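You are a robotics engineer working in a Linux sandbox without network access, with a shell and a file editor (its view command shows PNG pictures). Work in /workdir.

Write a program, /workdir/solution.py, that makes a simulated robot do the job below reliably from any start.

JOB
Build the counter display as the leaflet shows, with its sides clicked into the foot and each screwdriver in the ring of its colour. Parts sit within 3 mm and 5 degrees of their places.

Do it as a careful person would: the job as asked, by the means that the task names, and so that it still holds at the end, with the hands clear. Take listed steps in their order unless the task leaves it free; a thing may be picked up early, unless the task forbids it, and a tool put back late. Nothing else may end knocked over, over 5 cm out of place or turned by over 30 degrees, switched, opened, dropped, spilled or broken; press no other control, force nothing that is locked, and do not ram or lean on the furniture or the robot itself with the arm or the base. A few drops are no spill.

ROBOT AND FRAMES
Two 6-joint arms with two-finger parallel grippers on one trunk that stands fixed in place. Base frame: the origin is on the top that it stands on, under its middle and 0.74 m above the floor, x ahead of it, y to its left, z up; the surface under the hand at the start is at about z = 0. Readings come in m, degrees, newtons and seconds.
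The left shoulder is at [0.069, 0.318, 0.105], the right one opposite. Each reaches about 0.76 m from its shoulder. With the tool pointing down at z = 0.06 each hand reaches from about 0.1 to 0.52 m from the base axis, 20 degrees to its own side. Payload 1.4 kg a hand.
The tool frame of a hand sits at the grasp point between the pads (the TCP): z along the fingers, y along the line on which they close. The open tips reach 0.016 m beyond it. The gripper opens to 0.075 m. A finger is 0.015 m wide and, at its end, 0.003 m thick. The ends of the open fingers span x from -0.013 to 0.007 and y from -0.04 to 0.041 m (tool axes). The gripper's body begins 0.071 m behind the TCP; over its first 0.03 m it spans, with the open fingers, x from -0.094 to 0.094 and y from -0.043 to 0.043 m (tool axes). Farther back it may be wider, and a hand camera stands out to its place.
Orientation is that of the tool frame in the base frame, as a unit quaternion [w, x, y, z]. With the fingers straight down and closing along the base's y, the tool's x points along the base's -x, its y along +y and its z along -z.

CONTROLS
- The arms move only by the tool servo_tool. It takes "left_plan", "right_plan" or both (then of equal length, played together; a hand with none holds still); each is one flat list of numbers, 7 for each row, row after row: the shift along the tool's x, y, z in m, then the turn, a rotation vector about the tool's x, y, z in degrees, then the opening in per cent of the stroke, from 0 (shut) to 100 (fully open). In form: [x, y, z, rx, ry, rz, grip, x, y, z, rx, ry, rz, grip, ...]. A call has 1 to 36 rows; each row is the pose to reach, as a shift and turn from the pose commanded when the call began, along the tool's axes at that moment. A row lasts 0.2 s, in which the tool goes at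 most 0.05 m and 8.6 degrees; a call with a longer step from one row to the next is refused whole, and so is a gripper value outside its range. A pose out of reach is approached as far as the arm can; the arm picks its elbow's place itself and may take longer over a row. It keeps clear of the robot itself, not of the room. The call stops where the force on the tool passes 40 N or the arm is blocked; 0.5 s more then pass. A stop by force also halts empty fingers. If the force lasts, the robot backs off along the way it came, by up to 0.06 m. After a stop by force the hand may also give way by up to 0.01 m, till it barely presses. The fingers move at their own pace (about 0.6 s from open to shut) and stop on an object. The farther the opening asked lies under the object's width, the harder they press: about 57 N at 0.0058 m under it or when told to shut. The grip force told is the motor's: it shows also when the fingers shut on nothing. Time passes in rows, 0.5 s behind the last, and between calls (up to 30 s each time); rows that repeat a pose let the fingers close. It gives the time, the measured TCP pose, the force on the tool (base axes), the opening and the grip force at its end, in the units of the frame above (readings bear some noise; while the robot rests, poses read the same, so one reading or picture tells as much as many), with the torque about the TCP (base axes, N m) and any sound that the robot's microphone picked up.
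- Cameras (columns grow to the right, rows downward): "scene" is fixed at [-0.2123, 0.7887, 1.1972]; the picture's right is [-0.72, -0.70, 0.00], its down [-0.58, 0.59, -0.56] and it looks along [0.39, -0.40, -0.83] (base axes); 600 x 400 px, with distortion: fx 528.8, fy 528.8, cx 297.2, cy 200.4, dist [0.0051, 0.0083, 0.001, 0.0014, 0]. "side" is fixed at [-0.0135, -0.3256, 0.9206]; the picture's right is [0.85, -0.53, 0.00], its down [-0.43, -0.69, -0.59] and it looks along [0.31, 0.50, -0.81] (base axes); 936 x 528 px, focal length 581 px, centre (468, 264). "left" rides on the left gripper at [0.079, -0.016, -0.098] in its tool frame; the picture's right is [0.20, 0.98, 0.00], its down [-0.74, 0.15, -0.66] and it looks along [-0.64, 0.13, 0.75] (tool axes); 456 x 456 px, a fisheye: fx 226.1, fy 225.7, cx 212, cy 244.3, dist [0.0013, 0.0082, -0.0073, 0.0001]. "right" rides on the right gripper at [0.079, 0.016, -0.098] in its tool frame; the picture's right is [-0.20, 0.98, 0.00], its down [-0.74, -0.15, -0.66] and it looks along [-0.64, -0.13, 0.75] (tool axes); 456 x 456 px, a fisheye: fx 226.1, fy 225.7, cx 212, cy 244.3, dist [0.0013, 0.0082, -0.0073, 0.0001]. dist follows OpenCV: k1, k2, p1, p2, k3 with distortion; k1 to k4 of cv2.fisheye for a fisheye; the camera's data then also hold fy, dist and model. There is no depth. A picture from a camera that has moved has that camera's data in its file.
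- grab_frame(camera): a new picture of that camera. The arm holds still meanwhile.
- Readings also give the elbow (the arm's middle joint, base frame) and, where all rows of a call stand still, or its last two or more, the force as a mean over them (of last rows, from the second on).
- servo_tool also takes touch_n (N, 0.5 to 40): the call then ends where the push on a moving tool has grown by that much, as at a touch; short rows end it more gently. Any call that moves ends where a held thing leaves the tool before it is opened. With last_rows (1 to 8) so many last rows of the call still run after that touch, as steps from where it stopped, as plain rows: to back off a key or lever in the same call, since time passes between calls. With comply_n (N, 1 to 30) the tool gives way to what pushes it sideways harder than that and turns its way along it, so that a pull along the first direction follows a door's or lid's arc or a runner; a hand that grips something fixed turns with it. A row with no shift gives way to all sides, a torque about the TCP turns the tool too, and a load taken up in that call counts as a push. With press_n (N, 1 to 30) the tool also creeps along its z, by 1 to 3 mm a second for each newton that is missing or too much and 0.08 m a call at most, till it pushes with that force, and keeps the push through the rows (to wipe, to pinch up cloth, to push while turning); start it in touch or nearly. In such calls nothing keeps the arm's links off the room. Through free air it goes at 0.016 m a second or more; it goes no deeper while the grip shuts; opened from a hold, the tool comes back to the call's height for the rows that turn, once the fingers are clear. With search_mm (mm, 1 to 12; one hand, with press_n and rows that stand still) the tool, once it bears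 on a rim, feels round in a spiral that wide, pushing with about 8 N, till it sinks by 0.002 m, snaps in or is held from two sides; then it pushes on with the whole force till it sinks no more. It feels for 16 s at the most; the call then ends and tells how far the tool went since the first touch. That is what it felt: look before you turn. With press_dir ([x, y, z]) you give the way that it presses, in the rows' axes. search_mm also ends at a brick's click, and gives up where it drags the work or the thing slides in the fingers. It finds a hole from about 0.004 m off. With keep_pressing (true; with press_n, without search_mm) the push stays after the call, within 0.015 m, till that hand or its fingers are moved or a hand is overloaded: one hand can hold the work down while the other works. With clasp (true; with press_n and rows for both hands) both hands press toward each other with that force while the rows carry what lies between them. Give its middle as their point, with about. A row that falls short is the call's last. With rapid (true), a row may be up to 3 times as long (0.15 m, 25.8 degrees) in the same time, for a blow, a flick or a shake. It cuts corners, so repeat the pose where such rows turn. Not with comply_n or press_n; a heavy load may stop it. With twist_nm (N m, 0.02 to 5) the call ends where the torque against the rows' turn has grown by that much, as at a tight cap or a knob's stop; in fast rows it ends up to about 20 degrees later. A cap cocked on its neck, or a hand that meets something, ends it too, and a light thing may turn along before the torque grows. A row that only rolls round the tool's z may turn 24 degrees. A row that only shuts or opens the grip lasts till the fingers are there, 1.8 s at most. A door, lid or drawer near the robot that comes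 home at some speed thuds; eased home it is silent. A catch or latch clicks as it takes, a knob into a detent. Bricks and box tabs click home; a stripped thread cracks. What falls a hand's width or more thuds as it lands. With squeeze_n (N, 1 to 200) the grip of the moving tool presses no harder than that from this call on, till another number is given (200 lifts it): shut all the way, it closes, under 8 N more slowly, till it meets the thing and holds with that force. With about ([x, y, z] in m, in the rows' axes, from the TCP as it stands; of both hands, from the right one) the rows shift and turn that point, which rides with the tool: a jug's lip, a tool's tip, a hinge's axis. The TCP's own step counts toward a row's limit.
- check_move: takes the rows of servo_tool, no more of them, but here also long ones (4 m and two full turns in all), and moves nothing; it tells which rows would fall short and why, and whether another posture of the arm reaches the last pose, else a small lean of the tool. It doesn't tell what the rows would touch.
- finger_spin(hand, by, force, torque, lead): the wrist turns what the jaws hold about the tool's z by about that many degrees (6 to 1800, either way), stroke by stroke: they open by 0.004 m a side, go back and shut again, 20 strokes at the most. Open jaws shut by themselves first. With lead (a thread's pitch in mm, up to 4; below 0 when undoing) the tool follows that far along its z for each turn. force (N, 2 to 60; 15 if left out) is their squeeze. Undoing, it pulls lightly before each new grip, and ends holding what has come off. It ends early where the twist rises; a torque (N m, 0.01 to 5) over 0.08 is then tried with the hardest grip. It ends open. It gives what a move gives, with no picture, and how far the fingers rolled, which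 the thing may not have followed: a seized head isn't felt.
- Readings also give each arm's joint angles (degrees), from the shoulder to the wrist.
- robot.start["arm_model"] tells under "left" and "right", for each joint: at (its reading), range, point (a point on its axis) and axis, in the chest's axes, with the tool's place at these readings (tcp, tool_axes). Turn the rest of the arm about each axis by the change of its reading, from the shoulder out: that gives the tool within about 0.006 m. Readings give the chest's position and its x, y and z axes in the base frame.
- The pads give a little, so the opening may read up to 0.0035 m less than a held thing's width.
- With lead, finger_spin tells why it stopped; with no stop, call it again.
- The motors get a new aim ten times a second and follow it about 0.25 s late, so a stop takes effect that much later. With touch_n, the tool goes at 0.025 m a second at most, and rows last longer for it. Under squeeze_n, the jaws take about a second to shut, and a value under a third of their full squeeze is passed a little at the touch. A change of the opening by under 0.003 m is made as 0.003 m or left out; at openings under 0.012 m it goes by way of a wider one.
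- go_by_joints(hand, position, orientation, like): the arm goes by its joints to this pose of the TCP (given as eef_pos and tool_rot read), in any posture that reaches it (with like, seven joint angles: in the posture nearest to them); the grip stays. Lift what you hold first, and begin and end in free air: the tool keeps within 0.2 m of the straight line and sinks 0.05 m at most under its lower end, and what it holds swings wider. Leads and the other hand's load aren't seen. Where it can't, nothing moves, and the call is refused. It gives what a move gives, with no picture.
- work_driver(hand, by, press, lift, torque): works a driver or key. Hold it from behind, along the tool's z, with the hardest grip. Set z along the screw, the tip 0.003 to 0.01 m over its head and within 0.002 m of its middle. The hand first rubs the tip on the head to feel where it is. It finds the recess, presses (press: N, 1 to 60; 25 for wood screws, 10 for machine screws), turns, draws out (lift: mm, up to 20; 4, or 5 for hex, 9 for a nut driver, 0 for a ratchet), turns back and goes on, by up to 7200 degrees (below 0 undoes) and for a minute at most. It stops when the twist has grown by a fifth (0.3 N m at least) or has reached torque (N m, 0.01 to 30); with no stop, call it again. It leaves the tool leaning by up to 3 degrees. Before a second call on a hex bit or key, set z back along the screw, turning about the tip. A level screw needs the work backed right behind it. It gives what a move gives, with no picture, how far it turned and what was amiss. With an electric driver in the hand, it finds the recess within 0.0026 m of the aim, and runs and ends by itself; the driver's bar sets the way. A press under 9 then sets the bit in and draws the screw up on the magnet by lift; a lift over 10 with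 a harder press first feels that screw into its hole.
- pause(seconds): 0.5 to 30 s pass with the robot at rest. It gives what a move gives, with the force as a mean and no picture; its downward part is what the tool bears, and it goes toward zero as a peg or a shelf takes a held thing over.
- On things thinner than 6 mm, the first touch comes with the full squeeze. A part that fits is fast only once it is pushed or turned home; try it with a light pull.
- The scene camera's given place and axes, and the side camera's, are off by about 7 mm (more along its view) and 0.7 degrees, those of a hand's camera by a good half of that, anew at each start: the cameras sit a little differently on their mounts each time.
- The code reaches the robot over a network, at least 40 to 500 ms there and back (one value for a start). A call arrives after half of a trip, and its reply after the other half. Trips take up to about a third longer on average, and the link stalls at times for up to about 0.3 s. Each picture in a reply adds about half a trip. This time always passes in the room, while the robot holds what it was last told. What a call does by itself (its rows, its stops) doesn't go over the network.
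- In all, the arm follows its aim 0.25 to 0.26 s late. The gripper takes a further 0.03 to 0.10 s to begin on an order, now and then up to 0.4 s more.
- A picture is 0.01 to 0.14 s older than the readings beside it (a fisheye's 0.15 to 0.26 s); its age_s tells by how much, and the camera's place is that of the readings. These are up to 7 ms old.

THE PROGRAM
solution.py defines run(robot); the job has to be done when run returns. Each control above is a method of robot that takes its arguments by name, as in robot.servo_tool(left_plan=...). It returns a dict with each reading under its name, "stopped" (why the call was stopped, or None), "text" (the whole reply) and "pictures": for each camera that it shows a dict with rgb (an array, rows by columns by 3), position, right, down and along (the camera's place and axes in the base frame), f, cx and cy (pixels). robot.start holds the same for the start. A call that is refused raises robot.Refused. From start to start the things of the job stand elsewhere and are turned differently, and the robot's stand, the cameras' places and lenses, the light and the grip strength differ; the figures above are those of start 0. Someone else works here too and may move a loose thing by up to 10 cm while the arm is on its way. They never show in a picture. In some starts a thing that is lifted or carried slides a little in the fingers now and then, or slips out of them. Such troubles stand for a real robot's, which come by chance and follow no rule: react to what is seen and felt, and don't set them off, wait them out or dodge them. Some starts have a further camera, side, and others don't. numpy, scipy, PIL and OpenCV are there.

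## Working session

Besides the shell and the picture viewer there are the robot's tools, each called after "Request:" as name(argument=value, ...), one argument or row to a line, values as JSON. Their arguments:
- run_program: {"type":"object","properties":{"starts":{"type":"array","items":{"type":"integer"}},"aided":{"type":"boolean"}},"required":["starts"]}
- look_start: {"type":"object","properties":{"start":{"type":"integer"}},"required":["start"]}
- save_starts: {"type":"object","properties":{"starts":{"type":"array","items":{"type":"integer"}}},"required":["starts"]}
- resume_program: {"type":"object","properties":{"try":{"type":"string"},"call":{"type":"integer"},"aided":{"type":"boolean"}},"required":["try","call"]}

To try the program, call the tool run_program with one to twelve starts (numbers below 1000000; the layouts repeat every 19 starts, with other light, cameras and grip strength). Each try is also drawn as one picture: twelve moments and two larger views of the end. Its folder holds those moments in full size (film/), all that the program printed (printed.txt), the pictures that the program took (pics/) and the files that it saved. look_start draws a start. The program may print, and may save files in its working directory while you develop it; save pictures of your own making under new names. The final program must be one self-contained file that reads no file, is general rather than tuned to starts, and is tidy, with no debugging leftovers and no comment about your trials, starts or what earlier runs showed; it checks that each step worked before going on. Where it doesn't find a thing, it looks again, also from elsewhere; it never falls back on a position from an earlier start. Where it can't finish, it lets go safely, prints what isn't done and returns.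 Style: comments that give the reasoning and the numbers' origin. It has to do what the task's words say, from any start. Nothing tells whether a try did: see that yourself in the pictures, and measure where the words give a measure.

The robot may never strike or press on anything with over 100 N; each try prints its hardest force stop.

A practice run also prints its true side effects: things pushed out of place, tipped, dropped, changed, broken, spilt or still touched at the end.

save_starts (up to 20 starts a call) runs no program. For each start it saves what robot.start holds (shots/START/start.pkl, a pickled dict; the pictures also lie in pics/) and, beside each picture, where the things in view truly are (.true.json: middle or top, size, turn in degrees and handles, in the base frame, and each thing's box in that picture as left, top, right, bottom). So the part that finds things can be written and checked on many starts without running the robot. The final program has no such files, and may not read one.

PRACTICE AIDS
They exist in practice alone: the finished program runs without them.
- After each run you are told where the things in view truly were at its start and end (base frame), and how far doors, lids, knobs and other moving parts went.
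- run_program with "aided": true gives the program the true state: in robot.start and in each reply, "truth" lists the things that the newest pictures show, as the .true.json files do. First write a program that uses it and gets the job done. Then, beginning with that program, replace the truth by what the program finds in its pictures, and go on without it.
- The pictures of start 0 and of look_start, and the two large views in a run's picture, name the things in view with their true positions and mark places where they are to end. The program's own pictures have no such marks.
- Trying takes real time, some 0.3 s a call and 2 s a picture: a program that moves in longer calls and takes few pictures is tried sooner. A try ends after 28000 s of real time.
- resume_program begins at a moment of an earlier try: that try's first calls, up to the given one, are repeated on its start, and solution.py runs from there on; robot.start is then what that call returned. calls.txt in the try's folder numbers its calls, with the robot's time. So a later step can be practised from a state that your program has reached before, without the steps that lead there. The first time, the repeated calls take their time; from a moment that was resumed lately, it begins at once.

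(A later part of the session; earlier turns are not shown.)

```bash
cd /workdir && cat src/d_planner.py src/e_robot.py
```

```text
# ---------------------------------------------------------------------------------------------
# Keeping clear of the room
# ---------------------------------------------------------------------------------------------

FAR = 0.03            # clearances beyond this don't matter
TRAVEL_GAP = 0.02     # the arm trails its aim and cuts corners by a centimetre or so
JOINT_REACH = np.array([0.35, 0.4, 0.35, 0.25, 0.17, 0.1]) * np.pi / 180   # m that the hand sweeps per degree


def fixtures(world):
    """Boxes round the trunk, and over the neighbouring work, which is not looked at: its parts are
    under 80 mm high and its leaflets stand in line with ours."""
    room = Shape()
    room.box((-400, -55, 0), (50, 55, 900))
    room.box((700, -1500, 0), (900, 1500, 900))
    for y in (-300, 300):
        room.box((15, y - 45, 0), (105, y + 45, 140))
    for near, far, height in ((world.breadth[0] / MM - 100, -1500, 80), (world.breadth[1] / MM + 130, 1500, 40)):
        room.box((130, near, 0), (700, far, height))
        room.box((540, near, 0), (700, far, 280))
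    return gather([(np.eye(4), room.boxes, 0)])


class Space:
    """The free room for one arm with the given opening. `load` is a thing and its pose in the hand.
    The other arm counts as it stands or at `other_joints`, and `berth` wider."""

    def __init__(self, world, arm, width, load=None, ignore=(), others=True, other_joints=None, berth=0.0):
        self.world, self.arm = world, arm
        self.spheres = arm_spheres(width)
        camera = arm.camera.pose @ shift(z=-0.012)
        self.spheres[-1] = np.vstack([self.spheres[-1], [*camera[:3, 3], 0.022]])
        if load:
            skin = carry(load[1], load[0].shape.skin())
            self.spheres[-1] = np.vstack([self.spheres[-1], np.c_[skin, np.full(len(skin), MM)]])
        boxes = [fixtures(world), *(gather([(t.place(), t.shape.boxes, 0)]) for t in world.known()
                                    if not t.rides(arm) and t not in ignore)]
        for other in world.arms.values():
            if other is not arm and others:
                joints = other.read_joints if other_joints is None else other_joints
                lens = other.links(joints)[-1] @ other.camera.pose @ shift(z=-0.012)
                poses, half = join(other.boxes(joints), (lens[None], np.full((1, 3), 0.025)))
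                boxes.append((poses, half + berth))
        self.poses, self.half = join(*boxes)
        self.local = inverse(self.poses)
        self.bounds = (np.abs(self.poses[:, :3, :3]) @ self.half[..., None])[..., 0] + FAR

    def clearance(self, joints, low=False):
        """The least distance to anything for each posture of a stack. A low hand may skim the table."""
        links = self.arm.links(joints)
        parts = [carry(pose, spheres[:, :3]) for pose, spheres in zip(links[1:], self.spheres)]
        points, radii = np.concatenate(parts, 1), np.concatenate(self.spheres)[:, 3]
        out = np.minimum((points[..., 2] - radii).min(1) * (20 if low else 1), FAR)
        for link, middle, half in ((links[1], (0, 0, 0.13), (0.035, 0.04, 0.15)), (links[2], (0.09, 0, 0.05), (0.11, 0.03, 0.04))):
            own = box_distance(carry(inverse(link), parts[-1]) - middle, np.array(half)) - self.spheres[-1][:, 3]
            out = np.minimum(out, own.min(1))
        return np.minimum(out, self.distance(points, radii))

    def distance(self, points, radii):
        """The least distance to the room's boxes for each set of spheres in a stack."""
        out = np.full(len(points), FAR)
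        least, most = (points - radii[:, None]).min(1), (points + radii[:, None]).max(1)
        middles = self.poses[:, None, :3, 3]
        near = ((least < middles + self.bounds[:, None]) & (most > middles - self.bounds[:, None])).all(-1)
        for k in np.flatnonzero(near.any(1)):
            distance = box_distance(carry(self.local[k], points[near[k]]), self.half[k]) - radii
            out[near[k]] = np.minimum(out[near[k]], distance.min(1))
        return out

    def rate(self, *stages, need=0.003):
        """How safely the hand can take true poses: up to 1, and under 0 where it can't. Each stage
        is a stack, and the worst stage counts."""
        out = np.ones(len(stages[0]))
        for tools in stages:
            for part in np.array_split(np.flatnonzero(out > 0), len(out) // 400 + 1):
                if len(part):
                    joints, room = self.arm.solve(tools[part])
                    out[part] = np.minimum(out[part], (room - 2) / 10)
                    joints, part = joints[out[part] > 0], part[out[part] > 0]
                if len(part):
                    out[part] = np.minimum(out[part], (self.clearance(joints, low=True) - need) / 0.008)
        return out

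    def route(self, start, goal):
        """Postures from start to goal with free straight joint moves between them: the shortest way
        through random postures, whose links are only checked once a way wants them."""
        ends, rng = np.array([start, goal]), self.world.rng
        gaps, rooms = self.clearance(ends), joint_room(ends)

        def free(joints):
            away = np.linalg.norm((joints[:, None] - ends) * JOINT_REACH, axis=-1)
            return ((self.clearance(joints) > np.minimum((gaps - 0.002 + 0.12 * away).min(1), TRAVEL_GAP))
                    & (joint_room(joints) > min(rooms.min() - 1, 3)))

        for count in (0, 150, 500, 1200):
            scatter = rng.normal(size=(count, 6)) * rng.choice([0.15, 0.4, 1], (count, 1)) * [25, 25, 25, 25, 20, 35]
            raised = np.outer(rng.uniform(0, 1, count) ** 2, [0, -35, -5, 0, 0, 0])
            nodes = start + np.outer(np.clip(rng.uniform(-0.4, 1.4, count), 0, 1), goal - start) + scatter + raised
            nodes = np.vstack([ends, nodes[free(nodes)]]) if count else ends
            lengths = np.linalg.norm((nodes[:, None] - nodes) * JOINT_REACH, axis=-1)
            costs, checked = lengths + 2 * lengths ** 2 * (count > 0) + 0.02, set()
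            for _ in range(150):
                before = dijkstra(costs, indices=1, return_predecessors=True)[1]
                if before[0] < 0:
                    break
                way = [0]
                while way[-1] != 1:
                    way.append(before[way[-1]])
                for i, j in zip(way, way[1:]):
                    if (i, j) not in checked and not free(np.linspace(nodes[i], nodes[j], int(lengths[i, j] / 0.012) + 3)).all():
                        costs[i, j] = costs[j, i] = 0
                        break
                    checked.add((i, j))
                else:
                    return nodes[way]
        raise Trouble(f"no free way for the {self.arm.name} arm")
# ---------------------------------------------------------------------------------------------
# Moving and looking
# ---------------------------------------------------------------------------------------------

STROKE = 0.075
# Degrees that each joint gives per N m, measured by pressing: its motor's spring and its flex.
GIVE = np.array([0.72, 0.77, 0.87, 6.0, 6.3, 6.3])
PARK = {"left": np.array([70.0, -35, 105, 55, 0, 0]), "right": np.array([-45.0, -35, 105, 55, 0, 0])}
TABLE = (np.array([0.0, -0.65]), np.array([0.62, 0.9]))   # the part of the table that the arms reach
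SURE = 1.35   # a mark from World.find that only the thing itself gets
# Postures that keep the hand over 0.24 m high. The second set is for what the first did not show.
SWEEPS = [{"left": [(10, -25, 95, 75, 0, 0), (-25, -15, 85, 80, -20, -45), (-60, -30, 100, 80, 15, 10),
                    (25, -5, 75, 80, 25, 50), (50, -40, 103, 82, -5, -10), (80, -30, 100, 80, -20, 20)],
           "right": [(5, -35, 100, 82, 0, 0), (35, -15, 85, 80, 20, 45), (65, -5, 75, 80, -20, -20)]},
          {"left": [(100, -10, 80, 80, 0, 60), (35, 5, 65, 80, 0, -60), (-10, -45, 104, 82, 0, 0),
                    (-45, 5, 65, 80, 0, 60), (-70, -10, 80, 80, 0, -60)],
           "right": [(-20, -10, 80, 80, 0, -50), (25, -40, 103, 82, 0, 0), (50, 10, 60, 80, 0, 60)]}]


class Worker:
    def __init__(self, robot):
        self.robot, self.world = robot, World(robot.start)
        self.things, self.arms = self.world.things, self.world.arms
        self.grips = dict.fromkeys(HANDS, 100.0)
        self.sounds = ""

    def play(self, arm, reads, grip=None, touching=False):
        """Sends poses, given as they would be read in free air. arm.aim is that pose for the
        present command; free moves teach it how far the arm comes to rest off its command."""
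        start = arm.aim
        if grip is not None:
            self.grips[arm.name] = float(np.clip(100 * grip / STROKE, 0, 100))
        for k in range(0, len(reads), 26):   # so few rows never turn by half a turn
            steps = to_step(inverse(arm.aim) @ np.array(reads[k:k + 26]))
            rows = np.c_[steps[:, :3], np.degrees(steps[:, 3:]), np.full(len(steps), self.grips[arm.name])]
            try:
                reply = self.robot.servo_tool(**{arm.name + "_plan": rows.ravel().tolist()})
            except self.robot.Refused as refusal:
                raise Trouble(f"a move was refused: {refusal}") from None
            self.sounds += str(reply.get("heard", ""))
            for each in self.arms.values():
                each.note(reply)
            if reply["stopped"]:
                arm.aim = arm.read
                raise Trouble(f"the {arm.name} arm was stopped: {reply['stopped']}")
            arm.aim = reads[k + len(steps) - 1]
        if not touching:
            # Each rest scatters by about 0.8 mm, so a short move is believed only by half.
            arm.aim = between(arm.aim, arm.read, min(1.0, 0.5 + gap(start, arm.aim)[0] / 0.04))

    def line(self, arm, joints, pace=0.012):
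        """Readings on the straight way to a posture. The last is repeated, as the arm follows late."""
        goal = link_poses(arm.base, joints)[-1]
        far, turned = gap(arm.aim, goal)
        count = int(max(far, turned * 0.003) / pace) + 1
        return [*between(arm.aim, goal, np.arange(1, count + 1) / count), goal, goal]

    def posture(self, arm, tool):
        joints, room = arm.solve(tool)
        if room < -1 or not np.allclose(arm.links(joints)[-1], tool, atol=0.003):
            raise Trouble(f"out of the {arm.name} arm's reach")
        return joints

    def move(self, arm, tool, tolerance=0.003, grip=None, pace=0.012):
        """Goes straight to a true pose, then works off what friction left over."""
        for _ in range(4):
            self.play(arm, self.line(arm, self.posture(arm, tool), pace), grip)
            far, turned = gap(arm.place(), tool)
            if max(far, turned * 0.002) < tolerance:
                break

    def bear(self, arm, tool, force=0.0, pace=0.004):
        """Holds a true pose and bears down with a force. The joints are springs, so each is aimed
        beyond its place by its own share of the load; a plain downward aim would tip the wrist."""
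        joints = self.posture(arm, tool)
        down = np.array([0, 0, -force])
        torques = joint_axes(*arm.truth(joints)).T @ np.r_[down, np.cross(tool[:3, 3], down)]
        self.play(arm, self.line(arm, joints + GIVE * torques, pace), touching=True)

    def held(self, arm):
        return next((thing for thing in self.world.known() if thing.parent is arm), None)

    def space(self, arm, **options):
        thing = self.held(arm)
        return Space(self.world, arm, arm.width, thing and (thing, thing.pose), **options)

    def travel(self, arm, joints, grip=None):
        """Goes to a posture by a free way."""
        way, reads = self.space(arm).route(arm.read_joints, joints), []
        for a, b in zip(way, way[1:]):
            poses = link_poses(arm.base, np.linspace(a, b, 20))[-1]
            far, turned = gap(poses[:-1], poses[1:])
            count = int(19 * max(far.max() / 0.036, turned.max() / 6.5) * np.pi / 2) + 1
            shares = (1 - np.cos(np.pi * np.arange(1, count + 1) / count)) / 2   # eases in and out
            reads += list(link_poses(arm.base, a + np.outer(shares, b - a))[-1])
        self.play(arm, reads + reads[-1:] * 2, grip)
        if gap(arm.read, reads[-1])[0] > 0.03:
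            raise Trouble(f"the {arm.name} arm did not get where it was sent")

    def grip(self, arm, width):
        self.play(arm, [arm.aim] * 2, width, touching=True)

    def snap(self, name):
        return self.world.picture(name, self.robot.grab_frame(camera=name)["pictures"][name])

    def look(self, name, picture=None):
        """Fits a new picture. Gives the sights by thing; those that it doesn't bear out change nothing."""
        world, picture = self.world, picture or self.snap(name)
        things, doubted, aimed = world.known(), {}, False
        for thing in things:
            if thing.parent in self.arms.values():
                thing.loosen(spread(0.3, 0.3), inverse(thing.pose))
        while True:
            standing = [s.thing for s in world.sights(picture, things) if not s.thing.rides(picture.camera.parent)]
            if standing and (aimed or world.blur(picture, standing) > 4):
                world.aim(picture, standing)
            sights, cover = world.fit(picture, lambda: world.sights(picture, things), (10, 7, 5, 3, 2, 2))
            weak = [sight for sight in sights if sight.support < 0.45]
            if not weak:
                world.commit(cover)
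                break
            world.trial = np.zeros(len(world.trial))
            if not aimed and len(weak) > 0.5 * len(sights):
                aimed = True
                continue
            doubted.update({sight.thing: sight for sight in weak})
            things = [thing for thing in things if thing not in doubted]
        return picture, {**doubted, **{sight.thing: sight for sight in sights}}

    def rise(self, arm):
        """Straight up from the start, till the hand is above everything. That high, the wrist only
        reaches with the fingers tilted outward."""
        tool, yaw = arm.place(), turn(2, arm.read_joints[0])
        goal = shift(*tool[:2, 3], 0.29) @ yaw @ turn(1, -36) @ inverse(shift(*tool[:3, 3]) @ yaw) @ tool
        self.move(arm, goal, 0.02, pace=0.02)

    def discover(self, picture, sights, marks):
        """Looks in a picture for all that is not yet surely found. The parts lie round the foot."""
        foot, rest = self.things["foot"], self.things["rest"]
        for thing in self.things.values():
            if thing in sights and sights[thing].support < 0.3 and sights[thing].worth.sum() > 20:
                marks[thing] = 0
            if thing.name in IN_REST or (thing.name in DRIVERS and not picture.fisheye) or marks[thing] > SURE:
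                continue
            if thing is foot:
                marks[thing] = self.world.find(picture, thing, *TABLE, marks[thing])
            elif foot.pose is not None and not any(other.parent is thing for other in self.things.values()):
                middle = foot.place()[:2, 3]
                marks[thing] = self.world.find(picture, thing, np.maximum(TABLE[0], middle - 0.5),
                                               np.minimum(TABLE[1], middle + 0.5), marks[thing])
        if rest.pose is not None and self.things["sign"].pose is None and picture.fisheye:
            self.world.find_in_rest(picture)

    def survey(self):
        """Finds all parts. The sweeps, with the wrists turned this way and that, also show the arms' errors."""
        marks = dict.fromkeys(self.things.values(), 0)
        for hand, arm in self.arms.items():
            self.world.fit_fingers(self.world.picture(hand, self.robot.start["pictures"][hand]))
            self.rise(arm)
            self.travel(arm, PARK[hand])
        for name in self.world.cameras:
            if name not in HANDS:
                self.discover(*self.look(name), marks)
        for sweeps in SWEEPS:
            for hand, arm in self.arms.items():
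                for joints in sweeps[hand]:
                    self.travel(arm, np.array(joints, float))
                    picture = self.snap(hand)
                    self.world.fit_fingers(picture)
                    self.discover(*self.look(hand, picture), marks)
                self.travel(arm, PARK[hand])
            missing = [thing.name for thing in self.things.values() if thing.pose is None]
            if not missing:
                break
        if set(missing) - {"leaflet"}:
            raise Trouble("not found: " + ", ".join(missing))
        across = [thing.place()[1, 3] for thing in self.world.known() if thing.name not in RINGS]
        self.world.breadth = (min(across), max(across))
```

```bash
cd /workdir && cat src/f_grasps.py
```

```text
# ---------------------------------------------------------------------------------------------
# Ways to hold each part, and the choice among them
# ---------------------------------------------------------------------------------------------

TIP_REACH, TIP_FRONT = 0.016, 0.007   # the fingers' ends in the tool's z and x
GOOD = 0.35   # a rating (see Space.rate) that leaves room for the errors of a real grip


class Holds:
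    """Tool poses in a thing's axes, each with a cost. `width` is the thing's between the pads,
    `opening` the fingers' on the way in, `lift` how far up it is free, `back` how far the hand
    draws back till the fingers are clear of it."""

    def __init__(self, poses, costs, width, opening, lift, back):
        self.poses, self.costs = poses, costs
        self.width, self.opening, self.lift, self.back = width, opening, lift, back


def tilted(degrees):
    """Fingers down, then tilted toward +x; the camera is on the side of -x."""
    return turn(1, -degrees) @ DOWN


def tip_depth(tilt):
    """How far the fingers' ends lie under the TCP."""
    return TIP_REACH * np.cos(np.radians(tilt)) + TIP_FRONT * np.abs(np.sin(np.radians(tilt)))


def foot_holds():
    """By the 15 mm wall between a slot and the end, with one finger 17 mm deep in the slot."""
    end, way, tilt = grid([-1, 1], [0, 180], [-20, -10, 0, 10, 20])
    return Holds(shift(0, end * 0.1225, 0.025) @ turn(2, way) @ tilted(tilt), np.abs(tilt) / 100, 0.015, 0.02, 0.05, 0.03)


def side_holds():
    """By the upper step, right over the tab, so that the push for the click goes straight."""
    x, z, tilt = grid([-0.005, 0.003, 0.012, 0.02], [0.08, 0.088, 0.096], np.arange(10, 56, 5))
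    costs = np.abs(tilt - 30) / 60 + np.abs(x) * 10 + (z > 0.09) * 0.15
    return Holds(shift(x, 0, z) @ tilted(tilt), costs, 0.009, 0.032, 0.03, 0.04)


def rail_holds(lean):
    """Across its width, with the lower tip 3 mm over the table. The hand may lean to the rail's front."""
    y, way, tilt = grid(np.arange(-0.075, 0.076, 0.015), [-90, 90], np.arange(-30, 41, 10))
    height = 0.003 + tip_depth(tilt) + 0.02 * np.radians(lean)
    # Gripped a little toward the camera's far end, both slots are in the picture.
    costs = np.abs(y + 0.015 * np.sign(way)) * 8 + np.abs(tilt) / (40 if lean else 100)
    return Holds(shift(0, y, height) @ turn(1, -lean) @ turn(2, way) @ tilted(tilt), costs, 0.04, 0.058, 0.025, 0.025)


def sign_holds():
    """By its upper edge or its ends. Off the middle, its weight twists it in the pads."""
    y, z, way, tilt = grid(np.arange(-0.11, 0.111, 0.02), [0.058, 0.078, 0.098], [-90, 90], np.arange(-30, 101, 10))
    # The fingers reach at most 45 mm in over an edge, and don't lie along one.
    along = np.sign(way) * np.sin(np.radians(tilt))
    depth = np.minimum((0.11 - z) / np.maximum(np.cos(np.radians(tilt)), 1e-3), (0.13 + y * np.sign(along)) / (np.abs(along) + 1e-3))
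    keep = (depth < 0.045) & ((z < 0.09) | (np.abs(tilt) < 75))
    return Holds((shift(0, y, z) @ turn(2, way) @ tilted(tilt))[keep], np.abs(y[keep]) * 3, 0.005, 0.032, 0.03, 0.06)


def driver_holds(shape):
    """By the handle's thick part, across the corners that stand out as it lies. Beside something
    tall the hand also leans sideways."""
    along, way, tilt, lean = grid([0.034] if shape.butt < 0.08 else [0.058, 0.074], [0, 180],
                                  [-33, -20, -10, 0, 10, 20, 27, 33], [0, -13, 13])
    height = 0.002 + tip_depth(tilt) * np.cos(np.radians(lean)) + 0.024 * np.abs(np.sin(np.radians(lean)))
    lying = shift(-along, 0, 0.0125) @ turn(0, lean) @ up(height - 0.0125) @ turn(1, -tilt) @ turn(2, way) @ DOWN
    # The fingers should point toward the tip: then the hand slopes down when the driver is upright.
    costs = np.abs(tilt - 23) / 100 + np.abs(along - 0.6 * shape.butt) * 5 + np.abs(lean) / 25
    return Holds(inverse(shape.stances[0][0]) @ lying, costs, 0.027, 0.044, 0.03, 0.035)


def holds_for(thing):
    if thing.name in DRIVERS:
        return driver_holds(thing.shape)
    if thing.name in RINGS:
        # The lower rail ends 10 mm before the upper one, where a finger is 12 to 18 mm thick.
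        return rail_holds(9 if thing.name == "two-hole rail" else 0)
    return {"foot": foot_holds, "sign": sign_holds}.get(thing.name, side_holds)()


def up(height):
    return shift(z=height)


def worth(*ratings):
    """Ratings of the stages of one plan as one number: mostly the worst counts."""
    least = np.minimum.reduce(np.broadcast_arrays(*ratings))
    return np.where(least > 0, least + sum(ratings) / (2 * len(ratings)), -np.inf)


class Planner:
    """Rates the ways to bring one thing to one of its goals (true poses), coming down from `rise`
    over it. Where no hold serves from end to end, a panel changes hands, and a rail or a driver is
    laid down on the way and taken anew."""

    def __init__(self, world, thing, goals, rise, ignore=()):
        self.world, self.thing, self.holds = world, thing, holds_for(thing)
        self.goals, self.rise, self.ignore = goals, rise, [thing, *ignore]
        self.arms = list(world.arms.values())
        self.fits = self.clear_of_itself()
        # By arm and hold: how it would do at the best of the goals.
        self.wanted = np.array([np.minimum(self.places(arm, self.holds.poses).max(1), self.fits) for arm in self.arms])

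    def space(self, arm, width, **options):
        return Space(self.world, arm, width, others=False, **{"ignore": [self.thing], **options})

    def places(self, arm, holds):
        """Ratings by hold and goal."""
        tools = (self.goals @ holds[:, None]).reshape(-1, 4, 4)
        space = self.space(arm, self.holds.width + 0.008, ignore=self.ignore)
        return space.rate(up(self.rise) @ tools, tools, up(self.rise / 2) @ tools,
                          tools @ shift(z=-self.holds.back)).reshape(len(holds), -1)

    def picks(self, arm, places, holds):
        """Ratings for taking the thing up or laying it down, by hold and place."""
        tools = (places @ holds[:, None]).reshape(-1, 4, 4)
        return self.space(arm, self.holds.opening).rate(
            tools, tools @ shift(z=-self.holds.back), up(self.holds.lift) @ tools, need=0.001).reshape(len(holds), -1)

    def clear_of_itself(self):
        """Ratings of the room between the hand's body and the thing, by hold."""
        spheres = self.space(self.arms[0], self.holds.opening).spheres[-1]
        spheres, boxes = spheres[spheres[:, 2] < -0.07], self.thing.shape.boxes
        points = carry(self.holds.poses, spheres[:, :3])[:, :, None] - boxes[:, 0]
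        return np.minimum(((box_distance(points, boxes[:, 1]).min(2) - spheres[:, 3]).min(1) - 0.002) / 0.008, 1)

    def pick(self):
        """The arm and hold to take the thing with."""
        holds = self.holds
        picks = np.array([np.minimum(self.picks(arm, self.thing.place(), holds.poses)[:, 0], self.fits) for arm in self.arms])
        scores = worth(picks, self.wanted) - holds.costs
        if np.minimum(picks, self.wanted).flat[scores.argmax()] < GOOD:
            onward = self.relayed() if self.thing.name in IN_REST else self.set_aside(picks)
            scores = np.maximum(scores, worth(picks, onward) - holds.costs - 0.6)
        if not np.isfinite(scores.max()):
            raise Trouble(f"no hand can take the {self.thing.name} where it is")
        arm, hold = np.unravel_index(scores.argmax(), scores.shape)
        return self.arms[arm], holds.poses[hold]

    def set_aside(self, picks):
        """Ratings by arm and hold for laying the thing on a better spot."""
        spots, ratings = self.spots()
        onward = np.zeros(picks.shape)
        for k, arm in enumerate(self.arms):
            best = np.argsort(self.holds.costs - 2 * picks[k])[:20]
            onward[k, best] = np.minimum(self.picks(arm, spots, self.holds.poses[best]), ratings).max(1, initial=0)
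        return onward

    def spots(self):
        """Free places on the table and on the rest, each rated by how well the thing could go on from there."""
        world, thing, holds, rng, count = self.world, self.thing, self.holds, self.world.rng, 1200
        stance, skin = thing.shape.stances[0][0], thing.shape.skin(0.02)
        level = np.concatenate([
            shift(rng.uniform(0.1, 0.48, count), rng.uniform(*world.breadth, count)) @ turn(2, rng.uniform(-180, 180, count)),
            world.things["rest"].place() @ shift(rng.uniform(-0.06, 0.06, 60), rng.uniform(-0.03, 0.06, 60), REST_TOP * MM)
            @ turn(2, rng.choice([0, 180], 60) + rng.uniform(-20, 20, 60))])
        points = carry(level @ stance, skin)
        points[..., 2] = level[:, None, 2, 3] + 0.013   # just clear of what it lies on
        spots = (level @ stance)[self.space(self.arms[0], 0).distance(points, np.zeros(len(skin))) > 0.012][-250:]
        ratings = np.zeros(len(spots))
        for arm, wanted in zip(self.arms, self.wanted):
            best = np.argsort(holds.costs - wanted)[:12]
            picks = np.minimum(self.picks(arm, spots, holds.poses[best]), wanted[best, None])
            ratings = np.maximum(ratings, (picks * (1 - 0.5 * holds.costs[best, None])).max(0))
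        order = np.argsort(-ratings)[:100]
        return spots[order], ratings[order]

    def spot(self):
        """Where the hand that holds the thing should lay it down."""
        spots, ratings = self.spots()
        scores = worth(self.picks(self.thing.parent, spots, inverse(self.thing.pose)[None])[0], ratings)
        if not len(spots) or not np.isfinite(scores.max()):
            raise Trouble(f"no place to lay the {self.thing.name} down")
        return spots[scores.argmax()]

    def relayed(self):
        """Ratings by arm and hold for bringing the thing to a goal through one or two changes of hand."""
        holds = self.holds
        apart = np.minimum(hands_apart(holds.poses, holds.poses), self.fits) * (1 - 0.5 * holds.costs)
        once = np.minimum(apart, self.wanted[::-1, None]).max(2)
        return np.maximum(once, 0.6 * np.minimum(apart, once[::-1, None]).max(2))

    def meeting(self, giver, taker):
        """The posture in which one hand should hold the thing out, and the other's hold."""
        world, holds, k = self.world, self.holds, self.arms.index(taker)
        given = inverse(self.thing.pose)
        onward = np.maximum(self.wanted[k], 0.6 * self.relayed()[k])
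        scores = worth(onward, self.fits, hands_apart(given[None], holds.poses)[0]) - holds.costs
        centre = np.array([0.32, 0, 0.28])
        postures = postures_toward(giver, centre, 40000)
        poses = giver.links(postures)[-1] @ self.thing.pose
        middles = carry(poses, self.thing.shape.boxes[:, 0].mean(0))
        keep = np.flatnonzero((np.abs(middles - centre) < [0.12, 0.18, 0.12]).all(1))[:1500]
        stages = [poses[keep] @ given @ shift(z=-back) for back in (0, holds.back)]
        keep = keep[self.space(giver, holds.opening, load=(self.thing, self.thing.pose)).rate(*stages, need=0.02) > 0.8]
        for hold in holds.poses[np.argsort(-scores)[:min(30, np.isfinite(scores).sum())]]:
            stages = [poses[keep] @ hold @ shift(z=-back) for back in (0, holds.back + 0.02)]
            rated = self.space(taker, holds.opening).rate(*stages, need=0.02)
            for j in np.argsort(-rated)[:min(6, (rated > 0.8).sum())]:
                space = Space(world, taker, holds.opening, other_joints=postures[keep[j]], ignore=[self.thing])
                if space.rate(*(stage[[j]] for stage in stages), need=0.008)[0] > 0.5:
                    return postures[keep[j]], hold
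        raise Trouble(f"no way to hand the {self.thing.name} over")


def hands_apart(first, second):
    """Ratings of the room between two hands on one panel, for each pair of holds."""
    x, z, radii = np.array([(-2, 4, 15), (-15, -22, 24), (-30, -48, 36), (-72, -72, 28), (-15, -80, 26),
                            (-44, -120, 33), (-44, -166, 38), (30, -126, 15), (79, -105, 30)]).T * MM
    centres = np.c_[x, 0 * x, z]
    points = carry(second, centres).astype(np.float32)
    gaps = [(np.linalg.norm(points[:, :, None] - own, axis=-1) - radii - radii[:, None]).min((1, 2))
            for own in carry(first, centres).astype(np.float32)]
    # The wrists can't turn far enough for hands that point right at each other.
    facing = np.degrees(np.arccos(np.clip(first[:, :3, 2] @ second[:, :3, 2].T, -1, 1)))
    return np.minimum(np.minimum((np.array(gaps) - 0.015) / 0.025, (135 - facing) / 25), 1)


def postures_toward(arm, point, count):
    """Random postures, clear of the joints' limits, that reach roughly toward a point."""
    joints = arm.world.rng.uniform([-55, -40, 30, -40, -60, -100], [55, 70, 140, 80, 60, 100], (count, 6))
    joints[:, 0] += heading(point - arm.base[:3, 3])
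    return joints[joint_room(joints) > 6]


def plan_view(world, arm, points, facing):
    """A posture from which the hand's camera shows the points from near by, as nearly against the
    direction `facing` as it can. Gives a score for it, too."""
    joints = postures_toward(arm, points.mean(0), 30000)
    eyes = arm.links(joints)[-1] @ arm.camera.pose
    local = carry(inverse(eyes), points)
    distance = np.linalg.norm(local, axis=-1)
    square = np.minimum(unit(eyes[:, :3, 3] - points.mean(0)) @ facing, 0.8)
    scores = square / np.maximum(distance.mean(1), 0.22) * ((local[..., 2] / distance).min(1) > 0.68)
    best = np.argsort(-scores)[:400]
    room = join(*(other.boxes() for other in world.arms.values() if other is not arm), world.boxes())
    seen = np.array([1 - hidden(eyes[k, :3, 3], points, join(room, arm.boxes(joints[k]))).mean() for k in best])
    scores = scores[best] * seen ** 2 * (Space(world, arm, arm.width).clearance(joints[best]) > FAR - MM)
    return scores.max(), joints[best[scores.argmax()]]
```

```bash
cd /workdir && cat src/g_handling.py src/h_job.py
```

```text
# ---------------------------------------------------------------------------------------------
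# Taking and placing parts
# ---------------------------------------------------------------------------------------------

SLIDE = spread((1.5, 0.2, 1.5), (0.4, 1.5, 0.4))   # in the tool's axes: a held thing slides along the pads
EMPTY = 0.002   # shut fingers read less than this; on the thinnest part they read 0.004 m


class Handler(Worker):
    def park(self, arm):
        if np.abs(arm.read_joints - PARK[arm.name]).max() > 5:
            self.travel(arm, PARK[arm.name])

    def other(self, arm):
        return next(each for each in self.arms.values() if each is not arm)

    def go(self, arm, tool):
        self.travel(arm, self.posture(arm, tool))

    def watch(self, arm, *wanted):
        """Looks, and follows what has been moved on the table: the wanted things, or what they stand
        on, and whatever else is not where it was."""
        picture, sights = self.look(arm.name)
        roots = [thing.root() for thing in wanted]
        roots += [thing for thing, sight in sights.items() if sight.support < 0.45 and sight.share > 0.5]
        moved = [root for root in dict.fromkeys(roots) if root.shape and root.parent is None
                 and root.name != "leaflet" and self.world.find_near(picture, root, sights.get(root))]
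        return self.look(arm.name, picture) if moved else (picture, sights)

    def search(self, thing):
        """Looks for a missing thing from above, first from the postures nearest to where it was."""
        last, mark = thing.lost[:3, 3], 0
        views = [(self.arms[hand], np.array(joints, float)) for sweeps in SWEEPS for hand in HANDS for joints in sweeps[hand]]

        def off_centre(view):
            eye = view[0].links(view[1])[-1] @ view[0].camera.pose
            local = carry(inverse(eye), last)
            return np.linalg.norm(local) * (2 - unit(local)[2]) ** 3

        for arm, joints in sorted(views, key=off_centre):
            if not self.held(arm) and self.space(arm, others=False).clearance(joints[None])[0] > TRAVEL_GAP:
                self.park(self.other(arm))
                self.travel(arm, joints)
                found = self.world.find(self.watch(arm)[0], thing, *TABLE, mark)
                if found > SURE or found == mark > 0:
                    return
                mark = found
        if thing.pose is None:
            raise Trouble(f"the {thing.name} is nowhere to be seen")

    def inspect(self, arm):
        """Looks at a held thing, which may have slid in the pads, and at what lies round it."""
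        thing = self.held(arm)
        if arm.width < EMPTY:
            raise Trouble(f"the {thing.name} is not in the hand")
        thing.loosen(SLIDE, inverse(thing.pose))
        picture, sights = self.watch(arm)
        if thing not in sights or sights[thing].support < 0.7:
            self.world.refit(picture, thing, 3 * SLIDE, inverse(thing.pose))
            picture, sights = self.look(arm.name, picture)
        return sights

    def reach(self, arm, thing, hold, holds):
        """Brings the open fingers round a thing, with a look at each stage. Gives up, with False,
        if the thing turns out to lie elsewhere."""
        planned = thing.place()

        def tool(back):
            return thing.place() @ hold @ shift(z=-back)

        self.grip(arm, holds.opening)
        far = holds.back + 0.05
        backs = [far, holds.back] if self.space(arm).rate(tool(far)[None], need=0.01)[0] > 0 else [holds.back] * 2
        self.go(arm, tool(backs[0]))
        thing.loosen(spread(1, 0.5))
        for back in backs[1:] + [0]:
            sights = self.watch(arm, thing)[1]
            if thing not in sights or sights[thing].support < 0.45:
                if thing.parent is not self.other(arm):
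                    thing.root().lose()
                raise Trouble(f"the {thing.name} is not where it was")
            moved, turned = gap(planned, thing.place())
            if moved > 0.015 or turned > 10:
                return False
            self.move(arm, tool(back), pace=0.008)
        self.look(arm.name)
        self.move(arm, tool(0), 0.0012)
        return True

    def clamp(self, arm, thing, hold):
        """Shuts the fingers. They centre the thing and turn it flat to their pads."""
        slip = to_step(inverse(arm.place()) @ thing.place() @ hold) * [1, 0, 1, 0, 1, 0]
        self.grip(arm, 0)
        if arm.width < EMPTY:
            raise Trouble(f"the fingers missed the {thing.name}")
        thing.reset(arm, from_step(slip) @ inverse(hold), np.zeros(6))
        thing.loosen(spread((0.5, 0.4, 0.5), (0.7, 0.5, 0.7)), inverse(thing.pose))

    def take(self, thing, planner):
        arm, hold = planner.pick()
        self.park(self.other(arm))
        if self.reach(arm, thing, hold, planner.holds):
            self.clamp(arm, thing, hold)
            self.move(arm, up(planner.holds.lift) @ arm.place(), 0.004, pace=0.006)
            self.inspect(arm)

    def hand_over(self, thing, planner):
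        giver, taker = thing.parent, self.other(thing.parent)
        joints, hold = planner.meeting(giver, taker)
        self.park(taker)
        self.travel(giver, joints)
        self.inspect(giver)
        if self.reach(taker, thing, hold, planner.holds):
            self.clamp(taker, thing, hold)
            self.grip(giver, planner.holds.opening)
            self.move(giver, giver.place() @ shift(z=-planner.holds.back - 0.02), 0.01)
            self.inspect(taker)
            self.park(giver)
        else:
            self.move(taker, taker.place() @ shift(z=-0.03), 0.01)

    def lay_down(self, thing, spot, holds):
        """Puts a held thing on the table or on the rest."""
        arm = thing.parent

        def tool(height):
            return up(height) @ spot @ inverse(thing.pose)

        self.go(arm, tool(holds.lift))
        self.inspect(arm)
        self.move(arm, tool(0.006), pace=0.006)
        self.bear(arm, tool(-0.001), pace=0.002)
        self.grip(arm, holds.opening)
        stance, sigma = thing.shape.stances[0]
        thing.loosen(spread(1.5, 3))
        thing.settle(up(spot[2, 3] - stance[2, 3]) @ stance, sigma)
        self.move(arm, arm.place() @ shift(z=-holds.back), 0.005, pace=0.008)
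        self.watch(arm, thing)

    def obtain(self, thing, goals, rise, ignore=()):
        """Gets a thing into a hand that can bring it to one of its goals, which a function gives, as
        they may move. Tells which."""
        for _ in range(8):
            if thing.root().pose is None:
                self.search(thing.root())
            planner = Planner(self.world, thing, goals(), rise, ignore)
            if thing.parent not in self.arms.values():
                self.take(thing, planner)
                continue
            ratings = planner.places(thing.parent, inverse(thing.pose)[None])[0]
            if ratings.max() > 0.05:
                return ratings.argmax()
            if thing.name in IN_REST:
                self.hand_over(thing, planner)
            else:
                self.lay_down(thing, planner.spot(), planner.holds)
        raise Trouble(f"found no hold that brings the {thing.name} to its place")

    def recover(self):
        """After a trouble: notes what has left the hands, and draws them away from what they may touch."""
        for arm in self.arms.values():
            thing = self.held(arm)
            if thing and arm.width < EMPTY:
                thing.lose()
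            if not self.held(arm) and self.grips[arm.name] == 0:
                self.grip(arm, arm.width + 0.012)
            space, tool = self.space(arm), arm.place()
            if space.clearance(arm.read_joints[None])[0] < 0.01:
                ways = np.array([up(rise) @ tool @ shift(z=-back) for rise, back in zip(*grid([0, 0.025, 0.05], [0, 0.04]))][1:])
                ways = ways[[1, 3]] if self.held(arm) else ways
                joints, room = arm.solve(ways)
                self.move(arm, ways[np.argmax(space.clearance(joints) + np.minimum(room, 0))], 0.01, pace=0.006)
# ---------------------------------------------------------------------------------------------
# The job
# ---------------------------------------------------------------------------------------------

class Seat:
    """Where a part goes. `goals` are its equally good final poses in the base part's axes, `points`
    those of its points that enter the openings, `entry` the height over the goal at which they meet
    the rims, `play` the clearance there in x and y (m)."""

    def __init__(self, part, base, goals, points, entry, play):
        self.part, self.base, self.goals = part, base, np.reshape(goals, (-1, 4, 4))
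        self.points, self.entry, self.play = np.array(points, float), entry, np.array(play)
        self.goal = self.goals[0]

    def offsets(self):
        """How far the entering points are off their final places, in the base part's axes."""
        return carry(inverse(self.base.place()) @ self.part.place(), self.points) - carry(self.goal, self.points)


def seats(things):
    """The leaflet's steps 2 to 7, in its order."""
    foot, ends = things["foot"], [(0, -SIDE_Y * MM, 0), (0, SIDE_Y * MM, 0)]
    out = [Seat(things[name], foot, shift(0, y * MM, FOOT_TOP * MM), [(0, 0, -TAB_DEPTH * MM)], TAB_DEPTH * MM, (0.0025, 0.0005))
           for name, y in (("first side", SIDE_Y), ("second side", -SIDE_Y))]
    out += [Seat(things[name], foot, shift(x * MM, 0, (FOOT_TOP + z) * MM), ends, TENON_HEIGHT * MM, (0.0015, 0.0005))
            for name, (x, z) in STEPS.items()]
    out.append(Seat(things["sign"], foot, shift(FORK_X * MM, 0, (FOOT_TOP + FORK_BOTTOM) * MM) @ turn(2, np.array([0, 180])),
                    ends, (POST_TOP - FORK_BOTTOM) * MM, (0.0015, 0.01)))
    for name, colour in DRIVERS.items():
        rail, shaft = next(rail for rail in RINGS if colour in RINGS[rail]), things[name].shape.shaft
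        goals = shift(0, RINGS[rail][colour] * MM, RAIL_TOP * MM) @ turn(2, np.arange(0, 360, 10))
        out.append(Seat(things[name], things[rail], goals, [(0, 0, -shaft)], shaft, (0.002, 0.002)))
    return out


class Builder(Handler):
    def face_front(self):
        """Finds the foot's front: pale lettering runs 60 mm either way from the middle of that face."""
        foot = self.things["foot"]
        y, z = grid(np.arange(-115, 116, 5.0), [10, 13, 16])
        face, middle, ends = np.c_[np.full(len(y), -66.0), y, z] * MM, np.abs(y) < 55, np.abs(y) > 75
        views = [(*plan_view(self.world, arm, carry(pose, face[::8]), -pose[:3, 0]), arm, flip)
                 for arm in self.arms.values() for flip in (0, 180) for pose in [foot.place() @ turn(2, flip)]]
        for score, joints, arm, flip in sorted(views, key=lambda view: -view[0]):
            if score <= 0:
                break
            self.park(self.other(arm))
            self.travel(arm, joints)
            picture = self.watch(arm, foot)[0]
            eye, points = arm.camera.place(), carry(foot.place() @ turn(2, flip), face)
            pixels = picture.pixels(carry(inverse(eye), points))
            seen = picture.within(pixels) & ~hidden(eye[:3, 3], points, join(self.world.boxes(), self.world.arm_boxes()))
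            green = sample(picture.rgb, pixels[None])[0, :, 1]   # purple has little of it
            if min((seen & middle).sum(), (seen & ends).sum()) > 12:
                paler = green[seen & middle].mean() / np.median(green[seen & ends])
                foot.turn_over(turn(2, flip if paler > 1.3 else flip + 180))
                return
        raise Trouble("the foot's front can't be seen")

    def set_foot(self):
        """Step 1. The arms can only build with the front toward them, so a foot that lies otherwise is turned."""
        foot, rng = self.things["foot"], self.world.rng
        if abs(heading(foot.place()[:3, 0])) < 25:
            return
        steps = rng.normal(size=(3, 3000)) * [[0.025], [0.04], [8]]
        goals = shift(0.33 + steps[0], foot.place()[1, 3] + steps[1]) @ turn(2, steps[2])
        points = carry(goals, foot.shape.skin(0.015) * [1, 1, 0] + [0, 0, 0.013])
        room = Space(self.world, self.arms["left"], 0, ignore=[foot], others=False).distance(points, np.zeros(points.shape[1]))
        goals = goals[np.argsort(np.abs(steps[2]) / 2000 + np.abs(steps[0]) / 5 - room)[:30]]
        self.lay_down(foot, goals[self.obtain(foot, lambda: goals, foot_holds().lift)], foot_holds())

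    def tool(self, seat, height, spot=(0, 0)):
        """The hand's pose that holds the part this high over its goal."""
        return seat.base.place() @ shift(*spot, height) @ seat.goal @ inverse(seat.part.pose)

    def engage(self, seat, depth=0.008):
        """Gets the part into its openings. The arm rests less exactly than their play, so it pecks:
        each miss rules out the place where it came down. Gives the place that let it in."""
        arm, above = seat.part.parent, seat.entry + 0.004
        spots = np.stack(grid(*[np.linspace(-0.004, 0.004, 33)] * 2), -1)
        odds = 1 / (1 + (spots ** 2).sum(1) / 0.0012 ** 2) ** 2
        hits = 1 / (1 + (((spots[:, None] - spots) / (seat.play + 0.0003)) ** 4).sum(-1))
        for peck in range(20):
            spot = spots[(hits @ odds).argmax()]
            self.move(arm, self.tool(seat, above, spot), 0.002, pace=0.006)
            if peck % 2 == 0:
                self.inspect(arm)
            self.move(arm, self.tool(seat, above, spot), 0.001)
            self.bear(arm, self.tool(seat, seat.entry - depth, spot), pace=0.002)
            if seat.offsets()[:, 2].mean() < seat.entry - 0.3 * depth:
                self.inspect(arm)
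            offsets = seat.offsets()
            where = offsets.mean(0)[:2]
            if offsets[:, 2].max() < seat.entry - 0.4 * depth:
                return where
            odds *= 1 - 0.8 * hits[np.linalg.norm(spots - where, axis=1).argmin()]
            self.bear(arm, self.tool(seat, above, spot))
        raise Trouble(f"the {seat.part.name} does not go in")

    def click(self, seat, spot):
        """Pushes a side home, harder and harder till its catch is heard."""
        arm, self.sounds = seat.part.parent, ""
        for force in range(0, 35, 5):
            self.bear(arm, self.tool(seat, 0, spot), force)
            if "snap" in self.sounds or "click" in self.sounds:
                self.bear(arm, self.tool(seat, 0, spot))
                return
        self.bear(arm, self.tool(seat, seat.entry + 0.008, spot))
        raise Trouble(f"the {seat.part.name} did not click")

    def install(self, seat):
        part, holds, rise = seat.part, holds_for(seat.part), seat.entry + 0.01
        lower = part.name == "two-hole rail"
        seat.goal = seat.goals[self.obtain(part, lambda: seat.base.place() @ seat.goals, rise,
                                           [self.things["three-hole rail"]] * lower)]
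        arm = part.parent
        self.park(self.other(arm))
        self.go(arm, self.tool(seat, rise + 0.005))
        self.inspect(arm)
        spot = self.engage(seat)
        if "side" in part.name:
            self.click(seat, spot)
        elif not lower:
            self.bear(arm, self.tool(seat, 0, spot), pace=0.005)
        self.grip(arm, arm.width + (0.006 if lower else 0.014))
        part.reset(seat.base, seat.goal, spread((1, 1, 3), 1.5))
        self.move(arm, arm.place() @ shift(z=-holds.back), 0.005, pace=0.008)
        self.watch(arm)

    def insist(self, step, *arguments):
        """Does a step, and begins it anew from wherever things are if something goes wrong."""
        for _ in range(4):
            try:
                return step(*arguments)
            except Trouble as trouble:
                print(f"Trying again, as {trouble}.")
                self.recover()
        return step(*arguments)

    def build(self):
        self.survey()
        self.insist(self.face_front)
        self.insist(self.set_foot)
        for seat in seats(self.things):
            self.insist(self.install, seat)
        for arm in self.arms.values():
            self.park(arm)


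def run(robot):
    try:
        Builder(robot).build()
    except Trouble as trouble:
        print(f"Stopped, as {trouble}.")
```

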